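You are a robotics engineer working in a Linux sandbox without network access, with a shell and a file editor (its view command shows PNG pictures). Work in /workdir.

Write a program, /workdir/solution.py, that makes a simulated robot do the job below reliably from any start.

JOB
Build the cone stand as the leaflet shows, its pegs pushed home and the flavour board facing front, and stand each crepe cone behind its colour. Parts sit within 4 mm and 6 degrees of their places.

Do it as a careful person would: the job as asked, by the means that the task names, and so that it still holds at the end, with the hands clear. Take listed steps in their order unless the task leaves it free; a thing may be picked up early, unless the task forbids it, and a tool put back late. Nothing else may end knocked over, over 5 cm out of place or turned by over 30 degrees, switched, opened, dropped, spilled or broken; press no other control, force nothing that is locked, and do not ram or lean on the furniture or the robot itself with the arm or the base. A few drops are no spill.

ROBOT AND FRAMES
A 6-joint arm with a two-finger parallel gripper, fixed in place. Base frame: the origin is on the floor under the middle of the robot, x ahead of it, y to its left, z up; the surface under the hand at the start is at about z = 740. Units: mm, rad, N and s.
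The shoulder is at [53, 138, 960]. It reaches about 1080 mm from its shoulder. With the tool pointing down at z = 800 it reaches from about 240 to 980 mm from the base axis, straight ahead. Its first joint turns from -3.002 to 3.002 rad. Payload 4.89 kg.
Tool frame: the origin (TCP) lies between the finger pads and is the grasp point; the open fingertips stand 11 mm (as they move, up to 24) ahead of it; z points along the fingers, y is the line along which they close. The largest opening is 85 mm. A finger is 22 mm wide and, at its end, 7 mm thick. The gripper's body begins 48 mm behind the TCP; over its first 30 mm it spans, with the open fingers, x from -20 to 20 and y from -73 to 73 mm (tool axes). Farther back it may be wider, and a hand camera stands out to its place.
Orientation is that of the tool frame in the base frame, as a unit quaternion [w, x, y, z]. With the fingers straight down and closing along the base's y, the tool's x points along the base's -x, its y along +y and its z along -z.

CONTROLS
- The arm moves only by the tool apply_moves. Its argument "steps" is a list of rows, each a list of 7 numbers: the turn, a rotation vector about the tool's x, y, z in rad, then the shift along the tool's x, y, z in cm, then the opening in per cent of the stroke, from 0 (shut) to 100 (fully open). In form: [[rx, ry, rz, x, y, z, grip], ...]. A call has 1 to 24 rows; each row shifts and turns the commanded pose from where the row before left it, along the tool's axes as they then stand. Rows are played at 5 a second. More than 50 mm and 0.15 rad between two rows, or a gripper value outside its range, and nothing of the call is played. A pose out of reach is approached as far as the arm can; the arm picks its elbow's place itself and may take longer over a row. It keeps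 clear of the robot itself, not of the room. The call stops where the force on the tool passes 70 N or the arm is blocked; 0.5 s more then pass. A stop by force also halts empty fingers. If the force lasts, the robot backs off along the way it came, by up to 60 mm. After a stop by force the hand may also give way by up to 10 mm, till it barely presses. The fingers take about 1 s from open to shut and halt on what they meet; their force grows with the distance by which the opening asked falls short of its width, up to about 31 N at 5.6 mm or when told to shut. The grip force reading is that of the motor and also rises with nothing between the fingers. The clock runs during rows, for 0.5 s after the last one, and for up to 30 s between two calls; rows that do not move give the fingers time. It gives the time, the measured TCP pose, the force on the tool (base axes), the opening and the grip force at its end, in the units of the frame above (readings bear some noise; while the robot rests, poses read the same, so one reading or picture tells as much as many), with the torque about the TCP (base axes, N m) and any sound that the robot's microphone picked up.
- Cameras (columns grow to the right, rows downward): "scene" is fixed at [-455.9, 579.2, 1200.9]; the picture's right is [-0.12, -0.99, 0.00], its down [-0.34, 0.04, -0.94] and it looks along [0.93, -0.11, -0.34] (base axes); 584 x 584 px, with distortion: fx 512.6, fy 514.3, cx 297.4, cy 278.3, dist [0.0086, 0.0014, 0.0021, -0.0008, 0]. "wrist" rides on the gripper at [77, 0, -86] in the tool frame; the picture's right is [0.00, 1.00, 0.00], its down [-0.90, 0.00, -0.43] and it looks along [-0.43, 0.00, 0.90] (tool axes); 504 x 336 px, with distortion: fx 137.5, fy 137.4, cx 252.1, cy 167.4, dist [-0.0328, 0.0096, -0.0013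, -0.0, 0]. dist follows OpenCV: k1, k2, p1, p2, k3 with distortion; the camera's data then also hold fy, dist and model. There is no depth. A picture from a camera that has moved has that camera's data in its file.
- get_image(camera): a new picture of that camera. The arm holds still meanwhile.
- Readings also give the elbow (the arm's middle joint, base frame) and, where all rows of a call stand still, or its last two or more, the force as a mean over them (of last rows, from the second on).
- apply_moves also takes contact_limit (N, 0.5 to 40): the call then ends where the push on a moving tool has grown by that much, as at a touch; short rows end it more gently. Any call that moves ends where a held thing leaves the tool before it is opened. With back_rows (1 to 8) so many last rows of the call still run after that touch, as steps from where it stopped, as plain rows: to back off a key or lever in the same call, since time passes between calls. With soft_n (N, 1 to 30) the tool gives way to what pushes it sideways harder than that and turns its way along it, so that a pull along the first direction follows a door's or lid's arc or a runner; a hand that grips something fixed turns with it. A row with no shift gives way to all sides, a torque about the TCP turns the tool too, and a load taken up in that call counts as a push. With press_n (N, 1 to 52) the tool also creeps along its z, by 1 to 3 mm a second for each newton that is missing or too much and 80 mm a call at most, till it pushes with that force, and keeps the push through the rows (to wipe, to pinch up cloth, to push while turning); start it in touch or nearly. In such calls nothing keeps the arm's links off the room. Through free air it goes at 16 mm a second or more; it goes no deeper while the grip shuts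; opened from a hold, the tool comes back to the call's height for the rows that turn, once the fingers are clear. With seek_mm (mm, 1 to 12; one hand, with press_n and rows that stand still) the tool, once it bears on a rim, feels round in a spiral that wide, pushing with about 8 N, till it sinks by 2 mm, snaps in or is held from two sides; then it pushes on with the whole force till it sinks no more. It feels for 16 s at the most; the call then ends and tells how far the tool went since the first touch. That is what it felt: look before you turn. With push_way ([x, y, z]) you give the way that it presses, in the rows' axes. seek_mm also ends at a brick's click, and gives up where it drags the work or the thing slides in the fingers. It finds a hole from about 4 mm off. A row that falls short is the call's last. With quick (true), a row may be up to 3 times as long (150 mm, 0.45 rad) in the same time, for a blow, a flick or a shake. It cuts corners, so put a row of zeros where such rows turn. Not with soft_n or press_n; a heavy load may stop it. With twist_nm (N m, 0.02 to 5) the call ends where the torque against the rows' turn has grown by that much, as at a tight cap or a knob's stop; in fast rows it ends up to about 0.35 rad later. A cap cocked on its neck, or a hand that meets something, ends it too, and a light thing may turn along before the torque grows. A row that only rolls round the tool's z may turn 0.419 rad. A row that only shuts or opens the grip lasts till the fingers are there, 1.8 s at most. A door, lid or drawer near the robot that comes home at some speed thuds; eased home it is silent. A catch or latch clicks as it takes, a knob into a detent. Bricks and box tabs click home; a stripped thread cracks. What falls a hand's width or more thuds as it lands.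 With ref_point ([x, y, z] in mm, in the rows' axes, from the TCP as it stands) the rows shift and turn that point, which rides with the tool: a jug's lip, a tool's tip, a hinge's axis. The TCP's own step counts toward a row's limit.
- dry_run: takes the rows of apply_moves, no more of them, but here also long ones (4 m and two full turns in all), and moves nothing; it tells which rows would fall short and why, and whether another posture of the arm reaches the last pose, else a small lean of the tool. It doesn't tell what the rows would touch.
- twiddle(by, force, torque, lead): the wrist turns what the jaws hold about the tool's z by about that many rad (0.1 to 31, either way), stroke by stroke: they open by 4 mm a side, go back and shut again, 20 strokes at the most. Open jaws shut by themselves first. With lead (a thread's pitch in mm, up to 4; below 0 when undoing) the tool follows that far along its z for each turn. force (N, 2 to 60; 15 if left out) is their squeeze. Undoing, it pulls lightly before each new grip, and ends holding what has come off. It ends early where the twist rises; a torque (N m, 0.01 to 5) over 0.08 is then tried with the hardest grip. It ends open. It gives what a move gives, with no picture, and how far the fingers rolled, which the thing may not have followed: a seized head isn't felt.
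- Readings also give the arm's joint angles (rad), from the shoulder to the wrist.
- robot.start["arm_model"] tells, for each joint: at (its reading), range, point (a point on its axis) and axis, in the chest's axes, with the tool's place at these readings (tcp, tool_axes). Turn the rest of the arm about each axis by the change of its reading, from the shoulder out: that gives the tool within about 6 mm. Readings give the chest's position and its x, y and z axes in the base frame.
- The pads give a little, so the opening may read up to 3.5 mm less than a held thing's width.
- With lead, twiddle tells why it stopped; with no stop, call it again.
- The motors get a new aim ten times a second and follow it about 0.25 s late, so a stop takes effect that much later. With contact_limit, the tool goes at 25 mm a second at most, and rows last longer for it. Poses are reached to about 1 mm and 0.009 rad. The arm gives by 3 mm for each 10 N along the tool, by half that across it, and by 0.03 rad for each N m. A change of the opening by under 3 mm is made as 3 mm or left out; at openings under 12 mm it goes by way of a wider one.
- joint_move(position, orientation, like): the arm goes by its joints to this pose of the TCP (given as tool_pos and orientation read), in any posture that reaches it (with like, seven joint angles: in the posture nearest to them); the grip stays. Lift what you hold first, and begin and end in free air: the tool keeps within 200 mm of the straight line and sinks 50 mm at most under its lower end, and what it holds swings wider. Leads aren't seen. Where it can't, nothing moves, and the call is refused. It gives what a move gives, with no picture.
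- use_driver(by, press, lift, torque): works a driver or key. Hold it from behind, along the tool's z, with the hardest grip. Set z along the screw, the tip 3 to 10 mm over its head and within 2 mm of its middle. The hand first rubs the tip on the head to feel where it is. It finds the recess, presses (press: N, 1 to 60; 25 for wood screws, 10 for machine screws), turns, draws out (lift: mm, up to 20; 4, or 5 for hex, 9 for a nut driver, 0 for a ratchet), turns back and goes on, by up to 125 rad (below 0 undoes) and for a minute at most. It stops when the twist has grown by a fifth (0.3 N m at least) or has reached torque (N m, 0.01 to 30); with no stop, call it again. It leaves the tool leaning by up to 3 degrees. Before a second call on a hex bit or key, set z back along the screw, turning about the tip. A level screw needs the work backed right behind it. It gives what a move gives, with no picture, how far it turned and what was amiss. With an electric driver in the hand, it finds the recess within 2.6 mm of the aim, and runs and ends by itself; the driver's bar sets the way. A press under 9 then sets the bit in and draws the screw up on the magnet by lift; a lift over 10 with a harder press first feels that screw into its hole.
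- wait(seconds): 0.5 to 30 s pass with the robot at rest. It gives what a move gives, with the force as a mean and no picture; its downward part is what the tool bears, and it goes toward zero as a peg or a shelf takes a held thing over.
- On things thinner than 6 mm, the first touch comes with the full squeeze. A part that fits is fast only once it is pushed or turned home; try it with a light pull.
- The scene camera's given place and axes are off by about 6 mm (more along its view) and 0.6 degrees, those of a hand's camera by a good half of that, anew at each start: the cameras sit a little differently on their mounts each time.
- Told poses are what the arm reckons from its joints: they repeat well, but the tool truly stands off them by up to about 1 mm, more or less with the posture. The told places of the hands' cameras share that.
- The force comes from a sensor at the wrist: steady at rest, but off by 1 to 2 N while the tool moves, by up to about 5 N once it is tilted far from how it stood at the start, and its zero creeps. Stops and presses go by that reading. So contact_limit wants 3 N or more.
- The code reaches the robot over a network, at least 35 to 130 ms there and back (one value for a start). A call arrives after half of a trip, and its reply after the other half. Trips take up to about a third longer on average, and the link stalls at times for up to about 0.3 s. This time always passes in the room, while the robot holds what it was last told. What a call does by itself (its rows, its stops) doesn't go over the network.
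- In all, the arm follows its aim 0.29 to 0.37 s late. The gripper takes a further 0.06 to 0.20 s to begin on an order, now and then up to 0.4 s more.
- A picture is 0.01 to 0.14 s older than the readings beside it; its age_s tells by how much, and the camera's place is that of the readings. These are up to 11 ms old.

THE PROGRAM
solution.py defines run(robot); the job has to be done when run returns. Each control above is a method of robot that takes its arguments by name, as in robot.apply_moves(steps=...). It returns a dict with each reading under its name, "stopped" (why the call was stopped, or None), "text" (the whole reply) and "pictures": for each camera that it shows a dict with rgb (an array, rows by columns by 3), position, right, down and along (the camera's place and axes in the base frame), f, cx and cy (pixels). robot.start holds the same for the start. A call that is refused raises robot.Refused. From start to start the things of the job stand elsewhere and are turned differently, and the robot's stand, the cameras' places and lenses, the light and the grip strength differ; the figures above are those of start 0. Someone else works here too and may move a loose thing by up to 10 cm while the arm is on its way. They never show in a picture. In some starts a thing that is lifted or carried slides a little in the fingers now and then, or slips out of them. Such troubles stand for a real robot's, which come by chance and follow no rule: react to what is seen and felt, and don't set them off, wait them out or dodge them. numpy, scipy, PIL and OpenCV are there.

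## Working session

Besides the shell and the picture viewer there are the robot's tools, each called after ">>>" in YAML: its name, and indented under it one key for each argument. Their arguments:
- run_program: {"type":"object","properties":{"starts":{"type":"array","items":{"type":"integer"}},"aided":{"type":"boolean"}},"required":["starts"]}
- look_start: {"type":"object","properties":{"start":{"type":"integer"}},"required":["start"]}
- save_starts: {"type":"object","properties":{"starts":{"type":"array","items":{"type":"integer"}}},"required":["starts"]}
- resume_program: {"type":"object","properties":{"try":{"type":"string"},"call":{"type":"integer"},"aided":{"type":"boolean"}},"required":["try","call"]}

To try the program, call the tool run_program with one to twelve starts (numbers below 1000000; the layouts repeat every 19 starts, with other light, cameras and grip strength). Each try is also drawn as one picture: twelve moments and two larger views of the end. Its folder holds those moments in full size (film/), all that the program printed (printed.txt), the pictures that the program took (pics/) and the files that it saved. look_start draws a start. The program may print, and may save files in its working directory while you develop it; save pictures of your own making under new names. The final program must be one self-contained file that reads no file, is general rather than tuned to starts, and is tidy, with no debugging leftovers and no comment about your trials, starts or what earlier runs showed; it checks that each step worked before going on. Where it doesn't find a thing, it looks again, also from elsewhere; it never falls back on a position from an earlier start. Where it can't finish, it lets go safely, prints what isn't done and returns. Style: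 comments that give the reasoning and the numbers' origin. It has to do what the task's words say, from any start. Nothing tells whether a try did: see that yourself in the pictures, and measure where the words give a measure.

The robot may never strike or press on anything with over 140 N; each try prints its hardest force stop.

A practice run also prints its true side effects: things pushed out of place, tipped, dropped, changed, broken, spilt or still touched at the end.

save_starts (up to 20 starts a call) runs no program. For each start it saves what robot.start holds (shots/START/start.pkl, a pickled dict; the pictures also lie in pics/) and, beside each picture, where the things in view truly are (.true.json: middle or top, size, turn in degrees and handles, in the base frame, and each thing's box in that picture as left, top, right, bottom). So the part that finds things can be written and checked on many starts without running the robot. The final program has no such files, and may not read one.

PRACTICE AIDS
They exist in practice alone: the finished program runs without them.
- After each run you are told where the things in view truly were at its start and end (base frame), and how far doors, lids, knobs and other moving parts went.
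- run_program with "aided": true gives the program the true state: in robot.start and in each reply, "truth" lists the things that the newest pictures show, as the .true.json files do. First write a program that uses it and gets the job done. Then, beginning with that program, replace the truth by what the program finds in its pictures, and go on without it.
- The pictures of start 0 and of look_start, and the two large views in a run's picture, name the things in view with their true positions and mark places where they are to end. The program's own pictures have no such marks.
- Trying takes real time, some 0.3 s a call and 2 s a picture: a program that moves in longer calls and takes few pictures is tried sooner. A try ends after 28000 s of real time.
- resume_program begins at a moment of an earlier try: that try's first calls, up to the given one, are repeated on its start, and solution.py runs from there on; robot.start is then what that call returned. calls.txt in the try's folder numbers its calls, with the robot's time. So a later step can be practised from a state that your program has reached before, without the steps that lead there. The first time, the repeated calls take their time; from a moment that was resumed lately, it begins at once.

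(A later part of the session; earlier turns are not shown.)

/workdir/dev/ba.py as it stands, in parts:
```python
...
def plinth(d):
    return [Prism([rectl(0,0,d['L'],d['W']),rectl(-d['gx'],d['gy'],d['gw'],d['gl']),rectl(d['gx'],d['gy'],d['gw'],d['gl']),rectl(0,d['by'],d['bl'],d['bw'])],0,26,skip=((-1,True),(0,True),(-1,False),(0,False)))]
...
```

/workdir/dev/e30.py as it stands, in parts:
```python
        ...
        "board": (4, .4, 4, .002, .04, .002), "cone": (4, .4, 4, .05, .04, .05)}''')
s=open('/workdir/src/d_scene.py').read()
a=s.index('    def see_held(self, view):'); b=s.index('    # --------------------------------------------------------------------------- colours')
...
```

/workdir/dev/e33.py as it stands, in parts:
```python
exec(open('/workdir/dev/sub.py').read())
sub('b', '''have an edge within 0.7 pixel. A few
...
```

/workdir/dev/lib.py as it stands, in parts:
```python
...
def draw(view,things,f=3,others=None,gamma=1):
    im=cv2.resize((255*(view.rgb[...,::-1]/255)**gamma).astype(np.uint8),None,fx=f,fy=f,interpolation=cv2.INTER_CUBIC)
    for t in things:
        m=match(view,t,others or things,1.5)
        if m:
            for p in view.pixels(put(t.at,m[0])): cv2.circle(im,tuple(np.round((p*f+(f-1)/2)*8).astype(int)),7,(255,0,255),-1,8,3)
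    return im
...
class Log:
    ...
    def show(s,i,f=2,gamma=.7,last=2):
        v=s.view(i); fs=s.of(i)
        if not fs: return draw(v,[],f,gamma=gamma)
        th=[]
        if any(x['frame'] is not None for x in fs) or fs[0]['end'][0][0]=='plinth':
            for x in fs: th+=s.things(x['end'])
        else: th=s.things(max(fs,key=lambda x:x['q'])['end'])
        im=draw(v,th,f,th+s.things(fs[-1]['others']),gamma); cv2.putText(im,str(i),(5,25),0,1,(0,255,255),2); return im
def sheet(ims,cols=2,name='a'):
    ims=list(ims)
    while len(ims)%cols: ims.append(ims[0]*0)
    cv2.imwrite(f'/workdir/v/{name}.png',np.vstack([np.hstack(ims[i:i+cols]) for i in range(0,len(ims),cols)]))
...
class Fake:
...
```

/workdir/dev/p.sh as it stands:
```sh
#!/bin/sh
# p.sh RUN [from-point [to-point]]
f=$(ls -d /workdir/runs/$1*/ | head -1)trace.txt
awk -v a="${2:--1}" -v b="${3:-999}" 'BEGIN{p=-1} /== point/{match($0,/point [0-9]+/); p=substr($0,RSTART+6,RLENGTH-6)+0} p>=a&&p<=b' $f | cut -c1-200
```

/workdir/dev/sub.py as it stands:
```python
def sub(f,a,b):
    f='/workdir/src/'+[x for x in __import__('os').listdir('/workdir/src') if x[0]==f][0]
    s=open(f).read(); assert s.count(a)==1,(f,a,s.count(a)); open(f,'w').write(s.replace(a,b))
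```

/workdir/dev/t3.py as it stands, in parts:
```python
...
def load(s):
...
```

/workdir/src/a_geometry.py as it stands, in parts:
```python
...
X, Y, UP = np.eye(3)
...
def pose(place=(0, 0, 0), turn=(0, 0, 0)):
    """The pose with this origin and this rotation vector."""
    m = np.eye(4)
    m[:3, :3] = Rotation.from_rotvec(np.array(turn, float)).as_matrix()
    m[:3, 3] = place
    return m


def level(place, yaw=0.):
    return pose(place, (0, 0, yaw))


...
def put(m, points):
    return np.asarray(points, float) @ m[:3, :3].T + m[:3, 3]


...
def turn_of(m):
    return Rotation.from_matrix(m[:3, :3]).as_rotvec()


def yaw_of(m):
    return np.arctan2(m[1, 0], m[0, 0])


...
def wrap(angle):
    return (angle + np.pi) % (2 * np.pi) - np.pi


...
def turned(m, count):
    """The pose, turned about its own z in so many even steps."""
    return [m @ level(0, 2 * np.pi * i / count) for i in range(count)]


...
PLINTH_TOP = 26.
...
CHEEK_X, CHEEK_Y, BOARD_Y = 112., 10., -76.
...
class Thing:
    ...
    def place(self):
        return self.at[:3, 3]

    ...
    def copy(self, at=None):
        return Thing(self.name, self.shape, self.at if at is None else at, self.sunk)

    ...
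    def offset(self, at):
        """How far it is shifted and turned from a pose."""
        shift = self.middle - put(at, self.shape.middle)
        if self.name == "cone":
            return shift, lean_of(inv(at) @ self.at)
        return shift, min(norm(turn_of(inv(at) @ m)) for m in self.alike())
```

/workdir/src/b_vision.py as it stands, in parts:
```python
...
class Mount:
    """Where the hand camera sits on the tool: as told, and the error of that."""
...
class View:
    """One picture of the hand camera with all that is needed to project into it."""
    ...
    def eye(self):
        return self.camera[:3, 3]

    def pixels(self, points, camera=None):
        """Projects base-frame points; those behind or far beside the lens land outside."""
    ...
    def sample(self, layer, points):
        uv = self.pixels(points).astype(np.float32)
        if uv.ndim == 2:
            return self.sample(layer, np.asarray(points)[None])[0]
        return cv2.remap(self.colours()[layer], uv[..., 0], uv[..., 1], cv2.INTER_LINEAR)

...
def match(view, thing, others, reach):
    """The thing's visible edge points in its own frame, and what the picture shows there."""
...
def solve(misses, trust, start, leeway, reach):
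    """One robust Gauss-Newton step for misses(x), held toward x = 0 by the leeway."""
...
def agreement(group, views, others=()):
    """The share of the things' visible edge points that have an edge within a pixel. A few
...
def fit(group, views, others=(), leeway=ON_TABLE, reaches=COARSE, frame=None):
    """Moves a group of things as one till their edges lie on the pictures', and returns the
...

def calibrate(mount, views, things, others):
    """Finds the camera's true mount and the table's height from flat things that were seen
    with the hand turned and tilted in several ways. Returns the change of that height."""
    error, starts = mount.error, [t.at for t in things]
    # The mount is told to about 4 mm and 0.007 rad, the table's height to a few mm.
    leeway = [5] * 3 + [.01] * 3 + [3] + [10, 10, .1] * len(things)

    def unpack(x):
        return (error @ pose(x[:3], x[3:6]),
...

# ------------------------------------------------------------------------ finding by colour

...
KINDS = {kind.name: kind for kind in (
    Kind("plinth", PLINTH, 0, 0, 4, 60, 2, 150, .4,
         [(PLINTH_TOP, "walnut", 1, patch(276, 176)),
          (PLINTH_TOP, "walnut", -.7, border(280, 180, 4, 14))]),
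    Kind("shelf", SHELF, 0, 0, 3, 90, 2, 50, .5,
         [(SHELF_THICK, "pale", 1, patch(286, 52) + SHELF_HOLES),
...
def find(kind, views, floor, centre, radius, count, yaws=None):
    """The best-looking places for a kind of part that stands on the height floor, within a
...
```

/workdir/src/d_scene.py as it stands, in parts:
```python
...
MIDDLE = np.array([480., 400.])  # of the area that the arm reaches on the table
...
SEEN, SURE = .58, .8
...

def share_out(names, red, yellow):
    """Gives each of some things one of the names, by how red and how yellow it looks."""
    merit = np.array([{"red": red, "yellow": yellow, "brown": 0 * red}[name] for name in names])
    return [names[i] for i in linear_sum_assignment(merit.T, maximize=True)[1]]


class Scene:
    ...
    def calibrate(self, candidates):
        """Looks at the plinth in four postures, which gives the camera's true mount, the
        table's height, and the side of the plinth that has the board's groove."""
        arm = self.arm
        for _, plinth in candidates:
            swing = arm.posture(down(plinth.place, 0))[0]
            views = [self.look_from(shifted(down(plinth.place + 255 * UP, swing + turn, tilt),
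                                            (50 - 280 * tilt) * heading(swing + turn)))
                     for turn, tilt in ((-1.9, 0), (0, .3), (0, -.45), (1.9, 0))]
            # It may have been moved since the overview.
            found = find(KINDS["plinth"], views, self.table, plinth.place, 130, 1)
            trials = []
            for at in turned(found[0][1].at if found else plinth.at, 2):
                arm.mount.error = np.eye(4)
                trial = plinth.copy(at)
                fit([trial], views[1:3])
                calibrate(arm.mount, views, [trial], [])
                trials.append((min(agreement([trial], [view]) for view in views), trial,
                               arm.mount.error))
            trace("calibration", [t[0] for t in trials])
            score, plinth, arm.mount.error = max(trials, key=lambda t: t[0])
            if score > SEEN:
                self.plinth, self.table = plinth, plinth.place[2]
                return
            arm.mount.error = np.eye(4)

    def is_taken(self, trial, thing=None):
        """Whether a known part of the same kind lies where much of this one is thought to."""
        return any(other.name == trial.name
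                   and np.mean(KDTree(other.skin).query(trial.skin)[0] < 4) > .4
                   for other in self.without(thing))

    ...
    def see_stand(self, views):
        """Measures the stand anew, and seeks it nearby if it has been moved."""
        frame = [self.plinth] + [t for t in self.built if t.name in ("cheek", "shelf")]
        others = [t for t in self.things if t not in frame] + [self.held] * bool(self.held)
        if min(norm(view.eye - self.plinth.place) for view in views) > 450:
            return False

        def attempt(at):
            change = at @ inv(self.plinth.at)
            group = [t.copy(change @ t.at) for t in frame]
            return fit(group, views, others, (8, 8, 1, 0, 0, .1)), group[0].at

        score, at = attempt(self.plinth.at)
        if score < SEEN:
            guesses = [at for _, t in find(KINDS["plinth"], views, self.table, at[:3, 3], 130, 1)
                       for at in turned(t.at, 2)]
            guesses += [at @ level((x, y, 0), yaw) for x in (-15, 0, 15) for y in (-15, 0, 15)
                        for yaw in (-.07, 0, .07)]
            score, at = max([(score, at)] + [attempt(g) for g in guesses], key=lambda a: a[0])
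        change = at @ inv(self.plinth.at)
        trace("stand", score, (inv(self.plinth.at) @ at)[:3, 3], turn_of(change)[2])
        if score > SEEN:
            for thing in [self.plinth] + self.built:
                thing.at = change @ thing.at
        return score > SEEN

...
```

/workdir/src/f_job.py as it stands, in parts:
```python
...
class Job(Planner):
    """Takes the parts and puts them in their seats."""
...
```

>>> run_program:
  starts: [0,2,7,9,10,11]
  aided: true

```text
start 0: the program ran to its end; ended at 908 s after 511 calls; force stops 0; side effects: none; picture: runs/031_start0/film.png
truly, at the start (base frame, mm): stand plinth middle [595.0, 458.0, 753.0], turned 132.0 degrees; stand cheek middle [383.0, 641.0, 825.0], turned -38.0 degrees; stand cheek middle [427.0, 607.0, 825.0], turned -38.0 degrees; cone shelf middle [290.0, 471.0, 746.0], turned -49.0 degrees; locking peg middle [198.0, 717.0, 748.0], turned -76.0 degrees; locking peg middle [729.0, 14.0, 748.0], turned -155.0 degrees; red crepe cone middle [841.0, 290.0, 814.0], turned -45.0 degrees; yellow crepe cone middle [840.0, 184.0, 814.0], turned -45.0 degrees; brown crepe cone middle [735.0, 289.0, 814.0], turned -45.0 degrees; cone shelf middle [583.0, 216.0, 746.0], turned -30.0 degrees; locking peg middle [285.0, 656.0, 748.0], turned 143.0 degrees; locking peg middle [750.0, 83.0, 748.0], turned -59.0 degrees; red crepe cone middle [894.0, 238.0, 814.0], turned -45.0 degrees; yellow crepe cone middle [788.0, 236.0, 814.0], turned -45.0 degrees; brown crepe cone middle [789.0, 342.0, 814.0], turned -45.0 degrees; flavour board middle [342.0, 795.0, 773.0], turned 68.0 degrees
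truly, at the end (base frame, mm): stand plinth middle [595.0, 457.0, 753.0], turned 132.0 degrees; stand cheek middle [663.0, 368.0, 829.0], turned 132.0 degrees; stand cheek middle [513.0, 534.0, 829.0], turned 132.0 degrees; cone shelf middle [560.0, 426.0, 886.0], turned -48.0 degrees; locking peg middle [484.0, 512.0, 900.0], turned 131.0 degrees; locking peg middle [637.0, 341.0, 900.0], turned -48.0 degrees; red crepe cone middle [606.0, 376.0, 886.0], turned 159.0 degrees; yellow crepe cone middle [616.0, 475.0, 846.0], turned -169.0 degrees; brown crepe cone middle [514.0, 477.0, 886.0], turned 88.0 degrees; cone shelf middle [616.0, 475.0, 846.0], turned -48.0 degrees; locking peg middle [539.0, 562.0, 860.0], turned 132.0 degrees; locking peg middle [693.0, 390.0, 860.0], turned -48.0 degrees; red crepe cone middle [661.0, 425.0, 846.0], turned -156.0 degrees; yellow crepe cone middle [560.0, 426.0, 886.0], turned 14.0 degrees; brown crepe cone middle [570.0, 526.0, 846.0], turned -59.0 degrees; cone holder middle [816.0, 263.0, 780.0], turned -45.0 degrees
The stand is built and filled.
built 15 cpu 110

start 2: the program ran to its end; ended at 1124 s after 388 calls; force stops 0; side effects: none; picture: runs/031_start2/film.png
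truly, at the start (base frame, mm): stand plinth middle [571.0, 527.0, 753.0], turned -43.0 degrees; stand cheek middle [333.0, 685.0, 825.0], turned -56.0 degrees; stand cheek middle [364.0, 639.0, 825.0], turned -56.0 degrees; cone shelf middle [290.0, 514.0, 746.0], turned -49.0 degrees; locking peg middle [218.0, 675.0, 748.0], turned -41.0 degrees; locking peg middle [843.0, 127.0, 748.0], turned 131.0 degrees; red crepe cone middle [847.0, 356.0, 814.0], turned -44.0 degrees; yellow crepe cone middle [847.0, 250.0, 814.0], turned -44.0 degrees; brown crepe cone middle [741.0, 353.0, 814.0], turned -44.0 degrees; cone shelf middle [557.0, 301.0, 746.0], turned 124.0 degrees; locking peg middle [262.0, 725.0, 748.0], turned -93.0 degrees; locking peg middle [742.0, 264.0, 748.0], turned -32.0 degrees; red crepe cone middle [900.0, 304.0, 814.0], turned -44.0 degrees; yellow crepe cone middle [794.0, 302.0, 814.0], turned -44.0 degrees; brown crepe cone middle [794.0, 408.0, 814.0], turned -44.0 degrees; flavour board middle [408.0, 874.0, 773.0], turned 40.0 degrees
truly, at the end (base frame, mm): stand plinth middle [571.0, 527.0, 753.0], turned -43.0 degrees; stand cheek middle [495.0, 610.0, 829.0], turned -43.0 degrees; stand cheek middle [660.0, 458.0, 829.0], turned -43.0 degrees; cone shelf middle [602.0, 561.0, 886.0], turned 137.0 degrees; locking peg middle [218.0, 675.0, 748.0], turned -41.0 degrees; locking peg middle [843.0, 127.0, 748.0], turned 131.0 degrees; red crepe cone middle [847.0, 356.0, 814.0], turned -44.0 degrees; yellow crepe cone middle [847.0, 250.0, 814.0], turned -44.0 degrees; brown crepe cone middle [741.0, 353.0, 814.0], turned -44.0 degrees; cone shelf middle [552.0, 506.0, 846.0], turned -43.0 degrees; locking peg middle [262.0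, 725.0, 748.0], turned -93.0 degrees; locking peg middle [742.0, 264.0, 748.0], turned -32.0 degrees; red crepe cone middle [900.0, 304.0, 814.0], turned -44.0 degrees; yellow crepe cone middle [794.0, 302.0, 814.0], turned -44.0 degrees; brown crepe cone middle [794.0, 408.0, 814.0], turned -44.0 degrees; flavour board middle [408.0, 874.0, 773.0], turned 40.0 degrees
Stopped, as the peg could not be put in its place.
Not in place: peg, peg, peg, peg, board, cone, cone, cone, cone, cone, cone.
built 4 cpu 396 TROUBLE peg no grip on the peg is within reach [599.7 559.6 962.0]|TROUBLE peg no grip on the peg is within reach [767.2 237.6 919.0]|TROUBLE peg no grip on the peg is within reach [762.1 234.7 919.1]|TROUBLE peg no grip on the peg is within reach [775.5 249.5 920.3]|TROUBLE peg no grip on the peg is within reach [773.3 245.9 920.4]|TROUBLE peg no grip on the peg is within reach [775.6 249.6 919.9]|TROUBLE peg no grip on the peg is within reach [770.8 228.3 920.1]|TROUBLE peg no grip on the peg

start 7: the program ran to its end; ended at 1083 s after 574 calls; force stops 0; side effects: none; picture: runs/031_start7/film.png
truly, at the start (base frame, mm): stand plinth middle [587.0, 358.0, 753.0], turned -45.0 degrees; stand cheek middle [363.0, 520.0, 825.0], turned -45.0 degrees; stand cheek middle [403.0, 481.0, 825.0], turned -45.0 degrees; cone shelf middle [313.0, 335.0, 746.0], turned 131.0 degrees; locking peg middle [136.0, 524.0, 748.0], turned -132.0 degrees; locking peg middle [822.0, -80.0, 748.0], turned 53.0 degrees; red crepe cone middle [835.0, 190.0, 814.0], turned -46.0 degrees; yellow crepe cone middle [832.0, 84.0, 814.0], turned -46.0 degrees; brown crepe cone middle [729.0, 191.0, 814.0], turned -46.0 degrees; cone shelf middle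 [554.0, 114.0, 746.0], turned -55.0 degrees; locking peg middle [214.0, 553.0, 748.0], turned -179.0 degrees; locking peg middle [736.0, 68.0, 748.0], turned 35.0 degrees; red crepe cone middle [886.0, 137.0, 814.0], turned -46.0 degrees; yellow crepe cone middle [780.0, 138.0, 814.0], turned -46.0 degrees; brown crepe cone middle [784.0, 244.0, 814.0], turned -46.0 degrees; flavour board middle [351.0, 596.0, 773.0], turned 41.0 degrees
truly, at the end (base frame, mm): stand plinth middle [586.0, 358.0, 753.0], turned -45.0 degrees; stand cheek middle [514.0, 444.0, 829.0], turned -45.0 degrees; stand cheek middle [673.0, 286.0, 829.0], turned -45.0 degrees; cone shelf middle [620.0, 391.0, 886.0], turned -45.0 degrees; locking peg middle [538.0, 472.0, 900.0], turned 135.0 degrees; locking peg middle [702.0, 309.0, 900.0], turned -46.0 degrees; red crepe cone middle [571.0, 438.0, 886.0], turned -17.0 degrees; yellow crepe cone middle [567.0, 338.0, 846.0], turned -165.0 degrees; brown crepe cone middle [615.0, 290.0, 846.0], turned 117.0 degrees; cone shelf middle [567.0, 338.0, 846.0], turned 135.0 degrees; locking peg middle [485.0, 420.0, 860.0], turned 135.0 degrees; locking peg middle [649.0, 257.0, 860.0], turned -45.0 degrees; red crepe cone middle [519.0, 386.0, 846.0], turned 27.0 degrees; yellow crepe cone middle [620.0, 391.0, 886.0], turned -180.0 degrees; brown crepe cone middle [668.0, 343.0, 886.0], turned -90.0 degrees; flavour board middle [533.0, 304.0, 777.0], turned -45.0 degrees
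The stand is built and filled.
built 15 cpu 135

start 9: the program ran to its end; ended at 1125 s after 389 calls; force stops 0; side effects: none; picture: runs/031_start9/film.png
truly, at the start (base frame, mm): stand plinth middle [484.0, 496.0, 753.0], turned -34.0 degrees; stand cheek middle [304.0, 726.0, 825.0], turned -63.0 degrees; stand cheek middle [330.0, 676.0, 825.0], turned -63.0 degrees; cone shelf middle [224.0, 482.0, 746.0], turned -44.0 degrees; locking peg middle [34.0, 760.0, 748.0], turned -56.0 degrees; locking peg middle [635.0, 83.0, 748.0], turned -53.0 degrees; red crepe cone middle [745.0, 310.0, 814.0], turned -51.0 degrees; yellow crepe cone middle [732.0, 205.0, 814.0], turned -51.0 degrees; brown crepe cone middle [639.0, 320.0, 814.0], turned -51.0 degrees; cone shelf middle [453.0, 270.0, 746.0], turned -49.0 degrees; locking peg middle [160.0, 633.0, 748.0], turned 121.0 degrees; locking peg middle [621.0, 213.0, 748.0], turned -25.0 degrees; red crepe cone middle [791.0, 253.0, 814.0], turned -51.0 degrees; yellow crepe cone middle [686.0, 262.0, 814.0], turned -51.0 degrees; brown crepe cone middle [698.0, 368.0, 814.0], turned -51.0 degrees; flavour board middle [214.0, 778.0, 773.0], turned 34.0 degrees
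truly, at the end (base frame, mm): stand plinth middle [484.0, 496.0, 753.0], turned -34.0 degrees; stand cheek middle [397.0, 568.0, 829.0], turned -34.0 degrees; stand cheek middle [582.0, 442.0, 829.0], turned -34.0 degrees; cone shelf middle [511.0, 536.0, 886.0], turned 146.0 degrees; locking peg middle [34.0, 760.0, 748.0], turned -56.0 degrees; locking peg middle [635.0, 83.0, 748.0], turned -53.0 degrees; red crepe cone middle [745.0, 310.0, 814.0], turned -51.0 degrees; yellow crepe cone middle [732.0, 205.0, 814.0], turned -51.0 degrees; brown crepe cone middle [639.0, 320.0, 814.0], turned -51.0 degrees; cone shelf middle [469.0, 474.0, 846.0], turned 145.0 degrees; locking peg middle [160.0, 633.0, 748.0], turned 121.0 degrees; locking peg middle [621.0, 213.0, 748.0], turned -25.0 degrees; red crepe cone middle [791.0, 253.0, 814.0], turned -51.0 degrees; yellow crepe cone middle [686.0, 262.0, 814.0], turned -51.0 degrees; brown crepe cone middle [698.0, 368.0, 814.0], turned -51.0 degrees; flavour board middle [214.0, 778.0, 773.0], turned 34.0 degrees
Stopped, as the peg could not be put in its place.
Not in place: peg, peg, peg, peg, board, cone, cone, cone, cone, cone, cone.
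built 4 cpu 392 TROUBLE peg no grip on the peg is within reach [511.3 535.5 961.8]|TROUBLE peg no grip on the peg is within reach [646.9 183.8 920.3]|TROUBLE peg no grip on the peg is within reach [642.7 180.2 910.1]|TROUBLE peg no grip on the peg is within reach [655.2 195.1 920.0]|TROUBLE peg no grip on the peg is within reach [654.5 191.6 919.1]|TROUBLE peg no grip on the peg is within reach [656.9 195.8 919.3]|TROUBLE peg no grip on the peg is within reach [642.4 180.3 909.7]|TROUBLE peg no grip on the peg

start 10: the program ran to its end; ended at 1035 s after 539 calls; force stops 0; side effects: none; picture: runs/031_start10/film.png
truly, at the start (base frame, mm): stand plinth middle [640.0, 508.0, 753.0], turned -48.0 degrees; stand cheek middle [471.0, 701.0, 825.0], turned -56.0 degrees; stand cheek middle [502.0, 654.0, 825.0], turned -56.0 degrees; cone shelf middle [388.0, 476.0, 746.0], turned -40.0 degrees; locking peg middle [277.0, 490.0, 748.0], turned -47.0 degrees; locking peg middle [853.0, 72.0, 748.0], turned -7.0 degrees; red crepe cone middle [882.0, 317.0, 814.0], turned -46.0 degrees; yellow crepe cone middle [879.0, 211.0, 814.0], turned -46.0 degrees; brown crepe cone middle [776.0, 317.0, 814.0], turned -46.0 degrees; cone shelf middle [631.0, 206.0, 746.0], turned -52.0 degrees; locking peg middle [282.0, 694.0, 748.0], turned 112.0 degrees; locking peg middle [848.0, 149.0, 748.0], turned -70.0 degrees; red crepe cone middle [933.0, 263.0, 814.0], turned -46.0 degrees; yellow crepe cone middle [827.0, 264.0, 814.0], turned -46.0 degrees; brown crepe cone middle [831.0, 370.0, 814.0], turned -46.0 degrees; flavour board middle [421.0, 791.0, 773.0], turned 48.0 degrees
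truly, at the end (base frame, mm): stand plinth middle [640.0, 508.0, 753.0], turned -48.0 degrees; stand cheek middle [573.0, 598.0, 829.0], turned -49.0 degrees; stand cheek middle [722.0, 431.0, 829.0], turned -48.0 degrees; cone shelf middle [619.0, 489.0, 846.0], turned 132.0 degrees; locking peg middle [543.0, 576.0, 860.0], turned 133.0 degrees; locking peg middle [751.0, 452.0, 900.0], turned -50.0 degrees; red crepe cone middle [630.0, 589.0, 886.0], turned 131.0 degrees; yellow crepe cone middle [619.0, 489.0, 846.0], turned -3.0 degrees; brown crepe cone middle [664.0, 438.0, 846.0], turned 112.0 degrees; cone shelf middle [675.0, 538.0, 886.0], turned 131.0 degrees; locking peg middle [598.0, 624.0, 900.0], turned 132.0 degrees; locking peg middle [696.0, 402.0, 860.0], turned -48.0 degrees; red crepe cone middle [574.0, 540.0, 846.0], turned -102.0 degrees; yellow crepe cone middle [675.0, 538.0, 886.0], turned -94.0 degrees; brown crepe cone middle [720.0, 487.0, 886.0], turned -94.0 degrees; flavour board middle [583.0, 458.0, 777.0], turned -49.0 degrees
The stand is built and filled.
built 15 cpu 130 TROUBLE cone a move was cut short (None) [846.7 307.9 1077.8]|TROUBLE cone a move was cut short (None) [798.6 335.0 1077.8]|TROUBLE cone a move was cut short (None) [782.6 347.2 1076.0]

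start 11: the program ran to its end; ended at 2492 s after 923 calls; force stops 0; side effects: none; picture: runs/031_start11/film.png
truly, at the start (base frame, mm): stand plinth middle [575.0, 579.0, 753.0], turned -42.0 degrees; stand cheek middle [381.0, 744.0, 825.0], turned -55.0 degrees; stand cheek middle [413.0, 698.0, 825.0], turned -55.0 degrees; cone shelf middle [333.0, 513.0, 746.0], turned -48.0 degrees; locking peg middle [151.0, 769.0, 748.0], turned 75.0 degrees; locking peg middle [773.0, 136.0, 748.0], turned -17.0 degrees; red crepe cone middle [784.0, 378.0, 814.0], turned -46.0 degrees; yellow crepe cone middle [781.0, 272.0, 814.0], turned -46.0 degrees; brown crepe cone middle [678.0, 378.0, 814.0], turned -46.0 degrees; cone shelf middle [583.0, 292.0, 746.0], turned -50.0 degrees; locking peg middle [164.0, 670.0, 748.0], turned 150.0 degrees; locking peg middle [871.0, 234.0, 748.0], turned -30.0 degrees; red crepe cone middle [836.0, 325.0, 814.0], turned -46.0 degrees; yellow crepe cone middle [730.0, 325.0, 814.0], turned -46.0 degrees; brown crepe cone middle [733.0, 431.0, 814.0], turned -46.0 degrees; flavour board middle [331.0, 839.0, 773.0], turned 17.0 degrees
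truly, at the end (base frame, mm): stand plinth middle [574.0, 579.0, 753.0], turned -42.0 degrees; stand cheek middle [664.0, 511.0, 829.0], turned 138.0 degrees; stand cheek middle [498.0, 661.0, 829.0], turned 138.0 degrees; cone shelf middle [409.0, 466.0, 753.0], turned -25.0 degrees; locking peg middle [151.0, 769.0, 748.0], turned 75.0 degrees; locking peg middle [773.0, 136.0, 748.0], turned -17.0 degrees; red crepe cone middle [784.0, 378.0, 814.0], turned -46.0 degrees; yellow crepe cone middle [781.0, 272.0, 814.0], turned -46.0 degrees; brown crepe cone middle [678.0, 378.0, 814.0], turned -46.0 degrees; cone shelf middle [583.0, 292.0, 746.0], turned -50.0 degrees; locking peg middle [164.0, 670.0, 748.0], turned 150.0 degrees; locking peg middle [871.0, 234.0, 748.0], turned -30.0 degrees; red crepe cone middle [836.0, 325.0, 814.0], turned -46.0 degrees; yellow crepe cone middle [730.0, 325.0, 814.0], turned -46.0 degrees; brown crepe cone middle [733.0, 431.0, 814.0], turned -46.0 degrees; flavour board middle [331.0, 839.0, 773.0], turned 17.0 degrees
Stopped, as the shelf could not be put in its place.
Not in place: shelf, shelf, peg, peg, peg, peg, board, cone, cone, cone, cone, cone, cone.
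built 2 cpu 875 TROUBLE shelf the shelf could not be lined up [612.6 580.4 1092.0]|TROUBLE shelf the shelf could not be lined up [612.4 583.5 1092.3]|TROUBLE shelf the shelf could not be lined up [612.5 578.8 1091.8]|TROUBLE shelf the shelf could not be lined up [611.0 572.3 1092.4]|TROUBLE shelf the shelf could not be lined up [612.0 576.4 1092.0]|TROUBLE shelf the shelf could not be lined up [612.3 576.8 1092.0]|TROUBLE shelf the shelf could not be lined up [612.4 574.1 1092.6]|TROUBLE shelf the shelf could n
```

```bash
cd /workdir && dev/p.sh 031_start11 2 2 | head -40; dev/p.sh 031_start10 11 14 | grep -v "^stand\|held" | head -40; python3 - <<'EOF'
import pickle
L=pickle.load(open('/workdir/runs/031_start0/log.pkl','rb'))
S={}
for v in L['views']:
    for t in v[2] or []: S[t['name']]=t
for t in S.values(): print({k:v for k,v in t.items() if k not in('box',)})
EOF
```

```text
== point 2 shelf call 94 t 201.80
plan shelf 1.56 0.000 [-0.0 0.0 -1.0] 0
#25 spot shelf 0.91 [-0.0 1.5 0.0]
#26 spot shelf 0.82 [-0.312 0.434 0.000]
gripped 56.00 22.00 [1.0 0.1 2.5]
lifted 56.00 [0.4 0.1 -1.4]
#27 held 0.84 [-0.5 -0.2 0.7] [-0.000 0.008 -0.002] [-0.9 -0.2 1.7]
#28 held 0.82 [0.007 -0.005 0.174] [0.000 0.000 -0.000] [-0.9 -0.2 1.9]
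stand 0.60 [0.1 0.0 1.1] 0.008
#29 held 0.79 [0.001 0.037 -0.004] [-0.000 0.000 0.000] [-0.9 -0.1 1.9]
stand 0.59 [0.097 0.170 0.051] 0.004
centred [-0.047 -0.040 0.321] [0.003 0.001 0.002]
poke True -7.50 [0.0 -0.7 0.6] [-0.090 -0.030 -0.090]
#30 held 0.81 [0.002 -0.047 0.042] [0.000 0.000 0.000] [-0.9 -0.2 1.9]
stand 0.60 [-0.2 -0.6 0.6] -0.004
#31 held 0.82 [-0.018 0.058 -0.040] [-0.000 0.000 -0.000] [-0.9 -0.1 1.9]
stand 0.57 [0.371 0.035 -0.217] 0.004
#32 #33 #34 #35 stand 0.43 [-1.7 0.7 -2.4] -0.007
#36 held 0.80 [0.055 0.015 0.011] [-0.000 -0.001 0.000] [-0.8 -0.1 1.9]
stand 0.59 [0.6 0.4 -0.4] 0.006
centred [-0.172 0.089 0.098] [-0.003 -0.000 -0.002]
poke True -7.90 [-0.100 -0.400 0.300] [-0.290 -0.060 -0.100]
#37 held 0.81 [0.024 -0.058 0.032] [-0.000 0.002 0.000] [-0.8 -0.2 1.9]
stand 0.66 [-1.7 19.8 -2.9] 3.12
#38 held 0.84 [-0.039 -0.031 -0.271] [0.000 0.002 0.001] [-0.8 -0.2 1.7]
stand 0.51 [0.7 0.1 0.8] 0.006
#39 #40 #41 #42 #43 held 0.83 [0.023 0.004 0.038] [0.000 0.000 0.000] [-0.8 -0.2 1.7]
stand 0.51 [0.3 0.3 0.8] 0.006
#44 #45 #46 #47 #48 held 0.82 [0.043 0.007 0.020] [-0.000 -0.000 0.000] [-0.8 -0.2 1.7]
stand 0.48 [0.6 0.2 0.9] 0.007
#49 #50 #51 #52 #53 held 0.83 [0.016 -0.009 0.075] [0.000 0.001 0.000] [-0.8 -0.2 1.8]
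stand 0.48 [-0.1 0.1 0.7] 0.005
#54 #55 #56 #57 stand 0.35 [-1.4 -0.5 -0.7] 0.008
TROUBLE shelf the shelf could not be lined up [612.6 580.4 1092.0]
== point 11 cone call 402 t 766.00
plan cone 1.73 1.50 [0.1 0.0 -1.0] 0
#92 spot cone 0.90 [-0.031 -0.357 0.000]
#93 spot cone 0.88 [0.024 -0.045 0.000]
gripped 49.60 0.70 [1.1 1.0 1.3]
lifted 49.60 [0.2 0.5 -1.3]
poke True -26.70 [1.1 0.4 0.9] [0.060 0.030 -0.010]
after [1.0 0.3 -1.3] [1.1 0.4 0.9] [0.010 0.120 0.010]
#98 stand 0.89 [0.099 -0.184 0.152] -0.001
sits 0.77 0.75 [-0.8 -1.6 -3.2] 0.038
== point 12 cone call 427 t 817.20
plan cone 0.000 0.000 [-0.0 0.0 -1.0] 0
#99 spot cone 0.95 [-1.1 -1.3 0.0]
#100 spot cone 0.91 [0.339 0.442 0.000]
gripped 49.10 0.70 [0.3 1.3 1.3]
lifted 49.10 [0.2 0.1 -0.7]
poke True -26.80 [0.8 0.6 2.1] [0.070 -0.050 -0.040]
after [-0.4 -0.4 -1.0] [0.8 0.6 2.1] [0.060 0.000 -0.020]
#105 stand 0.84 [0.085 -0.078 0.005] -0.002
sits 0.78 0.84 [-0.7 0.6 0.1] 0.038
== point 13 cone call 449 t 854.40
plan cone 0.54 0.000 [-0.0 0.0 -1.0] 0
#106 spot cone 0.92 [-0.3 -1.3 0.0]
#107 spot cone 0.84 [0.399 0.302 0.000]
gripped 49.10 0.50 [0.2 0.4 0.8]
lifted 49.10 [0.4 -0.2 -0.8]
poke True -24.80 [0.4 0.5 1.5] [0.020 0.070 0.010]
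after [-0.2 -0.5 -0.6] [0.4 0.5 1.5] [-0.050 0.090 0.010]
#112 stand 0.88 [-0.302 0.050 -0.051] -0.000
sits 0.77 0.85 [1.0 1.9 -1.5] 0.015
== point 14 cone call 471 t 892.20
plan cone 4.58 3.00 [0.2 0.0 -1.0] 0
#113 spot cone 0.88 [-0.4 -1.4 0.0]
#114 spot cone 0.80 [0.236 0.209 0.000]
gripped 49.60 0.70 [0.100 -0.300 0.300]
lifted 49.60 [0.6 0.2 -1.6]
TROUBLE cone a move was cut short (None) [846.7 307.9 1077.8]
{'name': 'stand plinth', 'centre': [595.0, 457.0, 753.0], 'size': [280.0, 180.0, 26.0], 'yaw': 132.0, 'tilt': 0, 'foot_top_z': [740.0, 766.0]}
{'name': 'stand cheek', 'centre': [513.0, 534.0, 829.0], 'size': [9.0, 140.0, 162.0], 'yaw': 132.0, 'tilt': 0, 'foot_top_z': [748.0, 910.0]}
{'name': 'cone shelf', 'centre': [616.0, 475.0, 846.0], 'size': [290.0, 56.0, 12.0], 'yaw': -48.0, 'tilt': 0, 'foot_top_z': [840.0, 852.0]}
{'name': 'locking peg', 'centre': [693.0, 390.0, 860.0], 'size': [37.0, 16.0, 17.0], 'yaw': -48.0, 'tilt': 0, 'foot_top_z': [852.0, 869.0]}
{'name': 'red crepe cone', 'centre': [661.0, 425.0, 846.0], 'size': [51.0, 51.0, 139.0], 'yaw': -156.0, 'tilt': 0, 'foot_top_z': [777.0, 916.0]}
{'name': 'yellow crepe cone', 'centre': [560.0, 426.0, 886.0], 'size': [51.0, 51.0, 139.0], 'yaw': 14.0, 'tilt': 0, 'foot_top_z': [817.0, 956.0]}
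{'name': 'brown crepe cone', 'centre': [570.0, 526.0, 846.0], 'size': [51.0, 51.0, 139.0], 'yaw': -59.0, 'tilt': 0, 'foot_top_z': [776.0, 915.0]}
{'name': 'flavour board', 'centre': [652.0, 508.0, 777.0], 'size': [180.0, 8.0, 58.0], 'yaw': 132.0, 'tilt': 0, 'foot_top_z': [748.0, 806.0]}
```

```bash
cd /workdir && dev/p.sh 031_start11 -1 1 | cut -c1-130 | head -70; python3 - <<'EOF'
exec(open('/workdir/dev/lib.py').read())
L=Log('031_start11')
print(L.m.error[:3,3],turn_of(L.m.error))
sheet([L.show(29,2)[:,:], L.show(32,2)],1)
EOF
```

```text
#0 #1 #2 #3 #4 #5 #6 #7 #8 #9 #10 calibration (0.67 0.55)
discover shelf 0.92 [333.1 513.1 738.2]
discover shelf 0.93 [584.2 292.5 738.2]
discover cheek 0.74 [380.8 744.9 742.2]
discover cheek 0.80 [412.7 698.9 742.2]
discover cheek 0.45 [404.5 762.2 742.2]
discover cheek 0.40 [354.0 725.5 742.2]
discover cheek 0.34 [370.6 671.0 742.2]
discover board 0.82 [336.5 839.0 742.2]
discover board 0.57 [719.1 300.3 742.2]
discover peg 0.92 [774.3 136.1 738.2]
discover peg 0.88 [150.3 767.6 738.2]
discover peg 0.86 [163.4 669.1 738.2]
discover peg 0.60 [868.7 233.7 738.2]
discover cone 0.71 [781.6 273.1 742.7]
discover cone 0.73 [730.5 325.9 742.7]
discover cone 0.74 [835.5 325.8 742.7]
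discover cone 0.78 [678.9 379.0 742.7]
discover cone 0.77 [733.2 432.0 742.7]
discover cone 0.72 [784.3 378.5 742.7]
== point 0 cheek call 22 t 33.80
plan cheek -0.000 0 [-0.0 0.0 -1.0] 0
#11 spot cheek 0.81 [0.5 -0.1 0.0]
#12 spot cheek 0.82 [0.344 -0.164 0.000]
gripped 26.00 22.60 [0.100 -0.100 -0.100]
lifted 26.00 [-0.1 -0.1 -1.5]
#13 held 0.79 [-2.0 -0.3 1.0] [-0.004 0.011 0.001] [-1.4 -0.3 1.5]
#14 held 0.78 [-0.174 -0.012 0.164] [0.006 -0.006 0.000] [-1.6 -0.3 1.6]
stand 0.66 [0.5 -2.3 0.4] -0.000
#15 held 0.82 [-0.272 0.140 0.312] [0.001 0.002 0.002] [-1.8 -0.2 1.9]
stand 0.67 [-0.304 -0.243 0.191] 0.003
centred [-0.7 -0.0 0.1] [-0.001 0.001 -0.003]
poke False -7.60 [0.4 0.9 0.1] [-0.010 0.000 0.000]
#16 held 0.81 [0.160 0.014 -0.210] [-0.003 -0.002 -0.001] [-1.7 -0.2 1.7]
stand 0.65 [0.084 0.321 0.024] -0.003
#17 held 0.82 [0.001 0.070 -0.052] [-0.000 -0.001 0.001] [-1.7 -0.1 1.7]
stand 0.67 [0.123 -0.214 0.276] 0.005
centred [0.3 -0.7 -0.1] [0.003 -0.003 -0.001]
poke True -11.70 [0.300 0.400 -0.200] [0.010 0.000 0.020]
wall [0.3 -1.0 18.1] [2.0 2.3 0.0] [0.170 -0.030 -0.010]
poke True -3.80 [1.8 1.1 -0.9] [0.090 -0.220 0.010]
poke True -11.60 [2.5 2.9 5.4] [-0.140 0.200 -0.020]
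after [0.5 0.8 -2.3] [2.5 2.9 5.4] [0.120 -0.050 -0.020]
#18 stand 0.66 [0.9 -0.1 0.2] -0.014
sits 0.75 0.85 [-0.2 0.1 -1.4] 0.007
== point 1 cheek call 64 t 139.50
plan cheek 0.000 0 [-0.0 0.0 -1.0] 0
#19 spot cheek 0.74 [0.2 -0.7 0.0]
#20 spot cheek 0.77 [0.136 -0.062 0.000]
gripped 26.00 22.70 [0.0 -0.3 0.9]
lifted 26.00 [0.5 0.0 -0.8]
#21 held 0.78 [-2.0 -0.1 1.0] [-0.002 0.014 -0.004] [-1.7 -0.1 0.9]
#22 held 0.75 [0.060 0.005 0.193] [0.005 -0.005 0.003] [-1.7 -0.1 1.1]
stand 0.73 [-0.6 -0.1 -1.3] 0.006
#23 held 0.77 [-0.199 -0.020 0.200] [0.001 0.002 0.000] [-1.9 -0.1 1.3]
stand 0.69 [-0.372 -0.227 -0.321] -0.003
centred [0.093 -0.061 0.091] [-0.004 0.002 0.000]
poke True -12.30 [0.8 0.3 -0.8] [0.010 0.060 0.020]
wall [0.6 -0.9 18.1] [2.4 1.8 -0.7] [0.120 0.030 0.020]
poke True -3.40 [1.8 1.4 0.4] [0.030 -0.160 -0.020]
poke False -10.90 [0.7 1.0 0.3] [-0.190 0.110 0.030]
after [-0.4 0.5 -0.9] [0.7 1.0 0.3] [-0.040 -0.020 0.030]
#24 stand 0.68 [1.7 -0.3 1.2] 0.005
sits 0.77 0.86 [0.3 -0.5 -0.6] 0.006
[-3.25 -2.3   4.99] [0.01 0.   0.  ]
```

View /workdir/v/a.png

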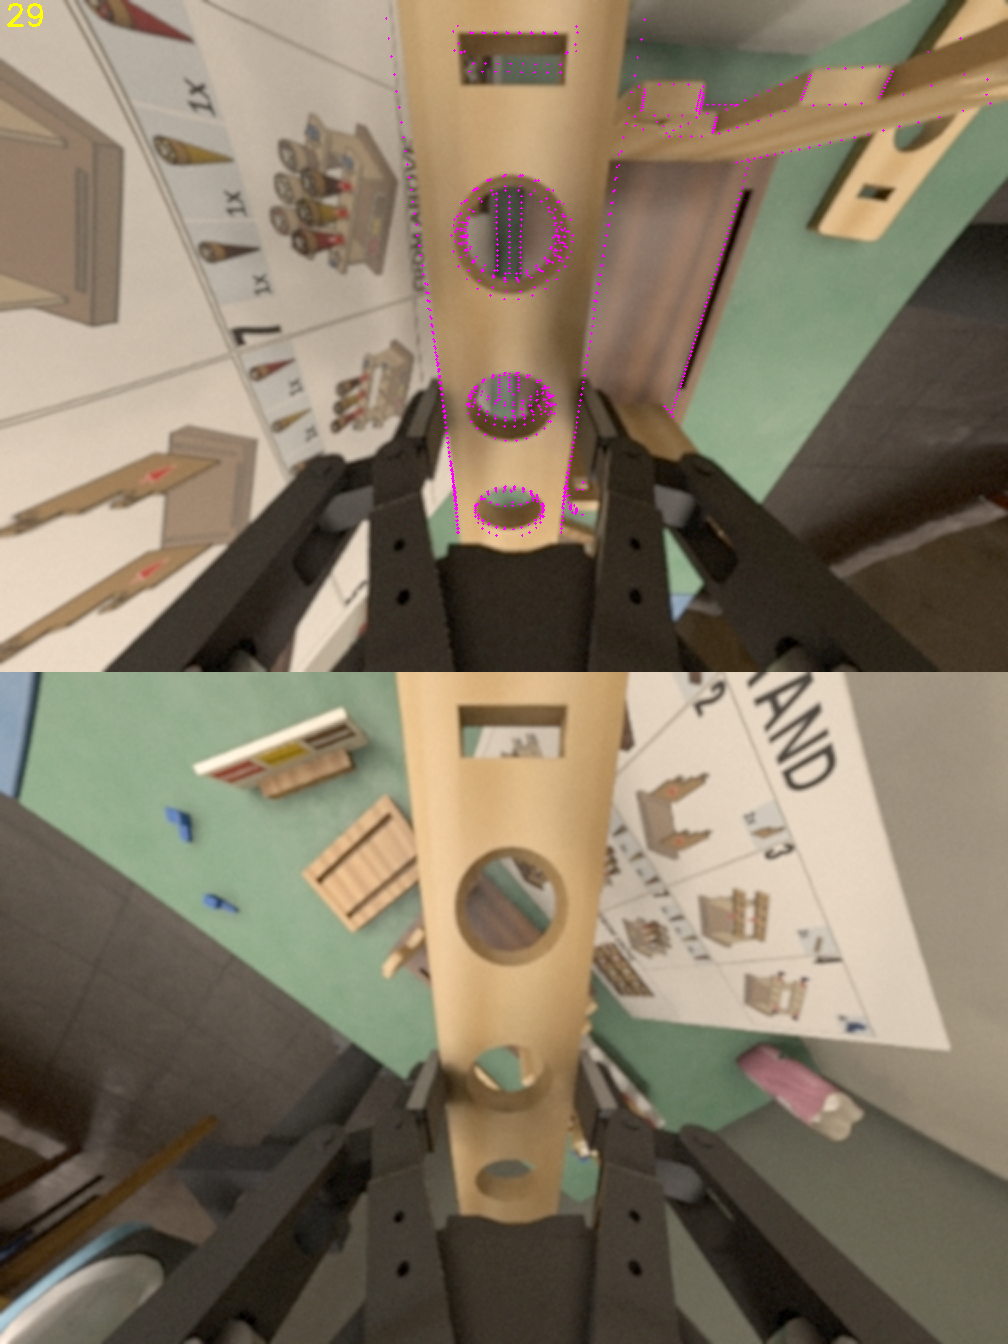

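```bash
cd /workdir && cat > dev/t13.py <<'EOF'
exec(open('/workdir/dev/lib.py').read())
L=Log(sys.argv[1]); m=Mount()
V=[View(p,r,m) for p,r,_ in L.d['views'][:11]]
tr=[t for t in L.d['views'][8][2] if 'plinth' in t['name']][0]; print(tr['centre'],tr['yaw'])
pl=find(KINDS['plinth'],V[:7],740,MIDDLE,620,2)[0][1]; views=V[7:]
f=find(KINDS['plinth'],views,740,pl.place,130,1)[0][1]; print(pl.place,f.place,np.degrees(yaw_of(f.at)))
ims=[]
for at in turned(f.at,2):
    m.error=np.eye(4); t=pl.copy(at); print(fit([t],views[1:3]),t.place,np.degrees(yaw_of(t.at)))
    calibrate(m,views,[t],[]); print(t.place,np.degrees(yaw_of(t.at)),m.error[:3,3],turn_of(m.error)*1000,[round(agreement([t],[v]),2) for v in views])
    ims+=[draw(v,[t],1) for v in views]
sheet(ims[:4] if sys.argv[2]=='0' else ims[4:],2)
EOF
python3 dev/t13.py 031_start11 1
```

```text
[575.0, 579.0, 753.0] -42.0
[576. 584. 740.] [576. 580. 740.] 137.99999701001067
0.5566167662527041 [577.77 582.61 740.  ] 137.73079282954095
[585.84 591.74 738.16] 137.77302748732384 [-3.25 -2.3   4.99] [12.24  3.1   2.84] [np.float64(0.71), np.float64(0.81), np.float64(0.72), np.float64(0.67)]
0.764981790939121 [577.74 582.7  740.  ] -42.24334690469558
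[577.66 582.57 731.12] -42.58343963038304 [-2.   -2.62 11.96] [19.77 -1.15  7.15] [np.float64(0.55), np.float64(0.93), np.float64(0.7), np.float64(0.56)]
```

View /workdir/v/a.png

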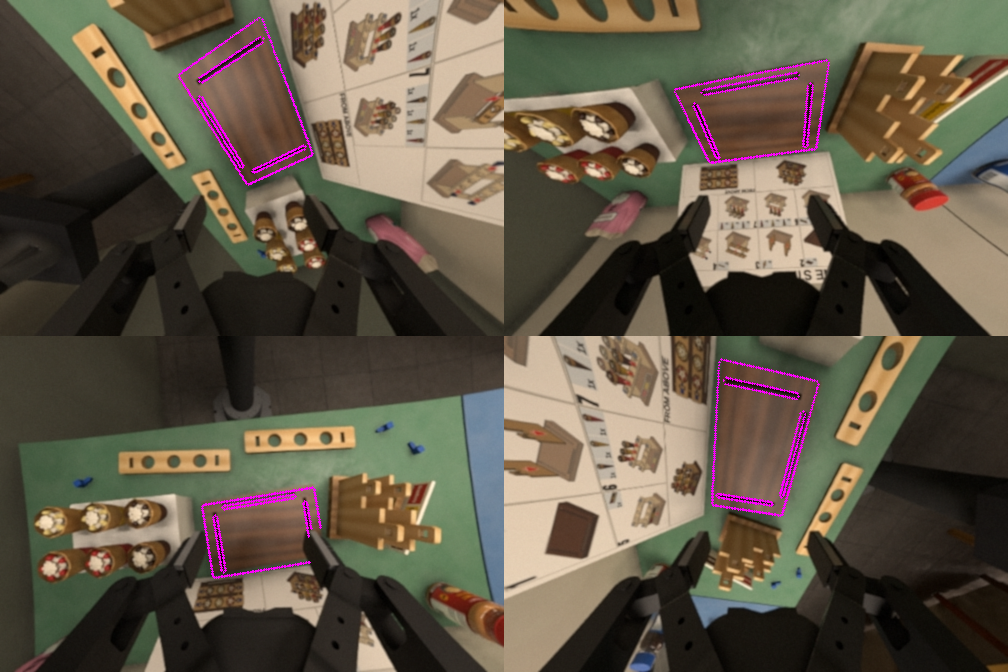

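```bash
cd /workdir && cat > dev/e34.py <<'EOF'
exec(open('/workdir/dev/sub.py').read())
s=open('/workdir/src/b_vision.py').read()
a=s.index('def calibrate(mount'); b=s.index('# ------------------------------------------------------------------------ finding by colour')
s=s[:a]+'''def calibrate(mount, views, thing):
    """Finds the camera's true mount, and the pose and height of a flat thing that was seen with
    the hand turned and tilted in several ways."""
    mount.error, start = np.eye(4), thing.at
    # The mount is told to about 4 mm and 0.007 rad, the table's height to a few mm.
    leeway = [5] * 3 + [.01] * 3 + [10, 10, 3, .1]

    def sighting(view):
        # Till the mount is known, each view puts the thing in a place of its own.
        trials = [thing.copy(start @ level((x, y, 0), yaw)) for x in range(-9, 10, 3)
                  for y in range(-9, 10, 3) for yaw in (-.025, 0, .025)]
        best = max(trials, key=lambda t: agreement([t], [view]))
        fit([best], [view], (), (4, 4, 4, .005, .005, .03), (2, 1.5, 1.5))
        return best

    def misses(x):
        at, error = start @ level(x[6:9], x[9]), pose(x[:3], x[3:6])
        return np.concatenate([
            ((view.pixels(put(at, points), view.told @ error) - uv) * normal).sum(1)
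            for view, points, uv, normal, _ in found])

    x, sightings = np.zeros(len(leeway)), [sighting(view) for view in views]
    for scale in (12, 4, 2, 1.5, 1.5):
        found = [(view, *f) for view, seen in zip(views, sightings)
                 for f in [match(view, seen if scale > 2 else thing, (), min(scale, 2))] if f]
        x = solve(misses, np.concatenate([f[4] for f in found]), x, leeway, scale)
        mount.error, thing.at = pose(x[:3], x[3:6]), start @ level(x[6:9], x[9])


'''+s[b:]
open('/workdir/src/b_vision.py','w').write(s)
s=open('/workdir/src/d_scene.py').read()
a=s.index('            trials = []\n            for at in turned(found'); b=s.index('    def is_taken')
s=s[:a]+'''            plinth.at = max(turned((found[0][1] if found else plinth).at, 2),
                            key=lambda at: groove_depth(views, at))
            calibrate(arm.mount, views, plinth)
            trace("calibration", [groove_depth(views, at) for at in turned(plinth.at, 2)], [agreement([plinth], [view]) for view in views], plinth.place, arm.mount.error[:3, 3])
            if min(agreement([plinth], [view]) for view in views) > SEEN:
                self.plinth, self.table = plinth, plinth.place[2]
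                return
            arm.mount.error = np.eye(4)

'''+s[b:]
s=s.replace('''def share_out(''','''def groove_darkness(views, plinth):
    """How much darker than the wood behind it the board's groove is, if the plinth lies at
    about this pose. The groove is sought up to 8 mm to either side."""
    strip = np.stack(np.meshgrid(np.arange(-80, 81, 8), np.arange(-8, 25, 2) + BOARD_Y,
                                 [PLINTH_TOP]), -1)[:, :, 0]
    lights = [np.median(view.sample("tint", put(plinth, strip))[..., 2], 1) for view in views]
    return np.median([np.median(light[-5:]) - light[:9].min() for light in lights])


def share_out(''').replace('groove_depth(','groove_darkness(')
open('/workdir/src/d_scene.py','w').write(s)
sub('d','''            guesses = [at for _, t in find(KINDS["plinth"], views, self.table, at[:3, 3], 130, 1)
                       for at in turned(t.at, 2)]
''','''            # The plinth looks much alike both ways round, but is hardly turned far.
            guesses = [min(turned(t.at, 2), key=lambda at: self.plinth.offset(at)[1])
                       for _, t in find(KINDS["plinth"], views, self.table, at[:3, 3], 130, 1)]
''')
EOF
python3 dev/e34.py; cat > dev/t14.py <<'EOF'
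exec(open('/workdir/dev/lib.py').read())
for run in sys.argv[1:]:
    L=Log(run); t0=time.time()
    job=Job(Fake(pickle.load(open('/workdir/shots/0/start.pkl','rb')))); m=job.arm.mount
    V=[View(p,r,m) for p,r,_ in L.d['views'][:11]]
    tr=[t for t in L.d['views'][8][2] if 'plinth' in t['name']][0]
    it=iter(V[7:]); job.look_from=lambda g: next(it)
    trace=lambda *a: print(run,np.array(a[1]),np.array(a[2]),a[4],end=' ')
    job.calibrate(find(KINDS['plinth'],V[:7],740,MIDDLE,620,1))
    p=job.plinth; print('err',p and p.place+13*UP-tr['centre'],p and round(np.degrees(wrap(yaw_of(p.at)-np.radians(tr['yaw']))),1),'old',L.m.error[:3,3],'%.0fs'%(time.time()-t0))
EOF
python3 dev/t14.py 016_start6 016_start8 017_start{0,1,3,4,5} 031_start{2,7,9,10,11} 024_start19
```

```text
016_start6 [1.06 0.09] [0.95 0.99 1.   0.94] [0.24 4.48 0.05] err [-0.68  0.68  0.44] 0.4 old [-0.14  4.08 -0.23] 6s
016_start8 [1.6  0.13] [1.   1.   1.   0.98] [ 0.7   0.77 -4.02] err [0.15 2.08 0.  ] -0.3 old [ 0.69  0.77 -4.02] 5s
017_start0 [0.98 0.07] [1. 1. 1. 1.] [ 0.23 -0.05 -7.09] err [0.02 0.39 0.  ] 0.1 old [ 0.23 -0.04 -7.09] 5s
017_start1 [1.03 0.17] [0.96 1.   0.99 0.98] [-0.16 -1.13  0.18] err [ 1.87 -1.01  0.47] 0.3 old [-0.16 -1.12  0.18] 5s
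017_start3 [0.7  0.11] [0.99 0.93 0.97 0.93] [-0.77 -5.31  2.07] err [-0.34  0.3  -0.31] 0.4 old [-0.77 -5.31  2.07] 5s
017_start4 [1.41 0.1 ] [0.96 0.98 1.   1.  ] [ 0.43  1.58 -4.16] err [ 0.49  0.49 -0.04] 0.6 old [ 0.43  1.58 -4.16] 4s
017_start5 [0.77 0.1 ] [0.67 0.64 0.54 0.63] [ 3.28 -6.56 -5.35] err None None old [ 1.28 -1.87 -5.63] 4s
031_start2 [0.92 0.11] [0.95 1.   0.97 0.97] [1.47 0.83 0.83] err [-2.31  0.18  0.37] 0.1 old [1.48 0.83 0.83] 6s
031_start7 [1.41 0.12] [0.99 0.97 1.   1.  ] [-0.81 -0.95  1.39] err [-1.36 -0.74 -0.95] -0.2 old [-0.81 -0.95  1.39] 6s
031_start9 [1.02 0.11] [0.94 0.99 0.99 0.99] [0.49 1.25 0.83] err [-0.07 -1.    0.01] 0.0 old [0.49 1.25 0.83] 5s
031_start10 [0.98 0.15] [0.98 0.99 1.   0.98] [ 0.22 -1.   -1.37] err [-0.43 -1.14  1.01] -0.5 old [ 0.23 -1.   -1.37] 6s
031_start11 [0.66 0.05] [0.54 0.69 0.66 0.53] [-0.96 -6.97  3.9 ] err None None old [-3.25 -2.3   4.99] 6s
024_start19 [0.77 0.11] [0.61 0.75 0.69 0.57] [0.43 5.97 0.3 ] err None None old [-0.96  5.38 -0.1 ] 6s
```

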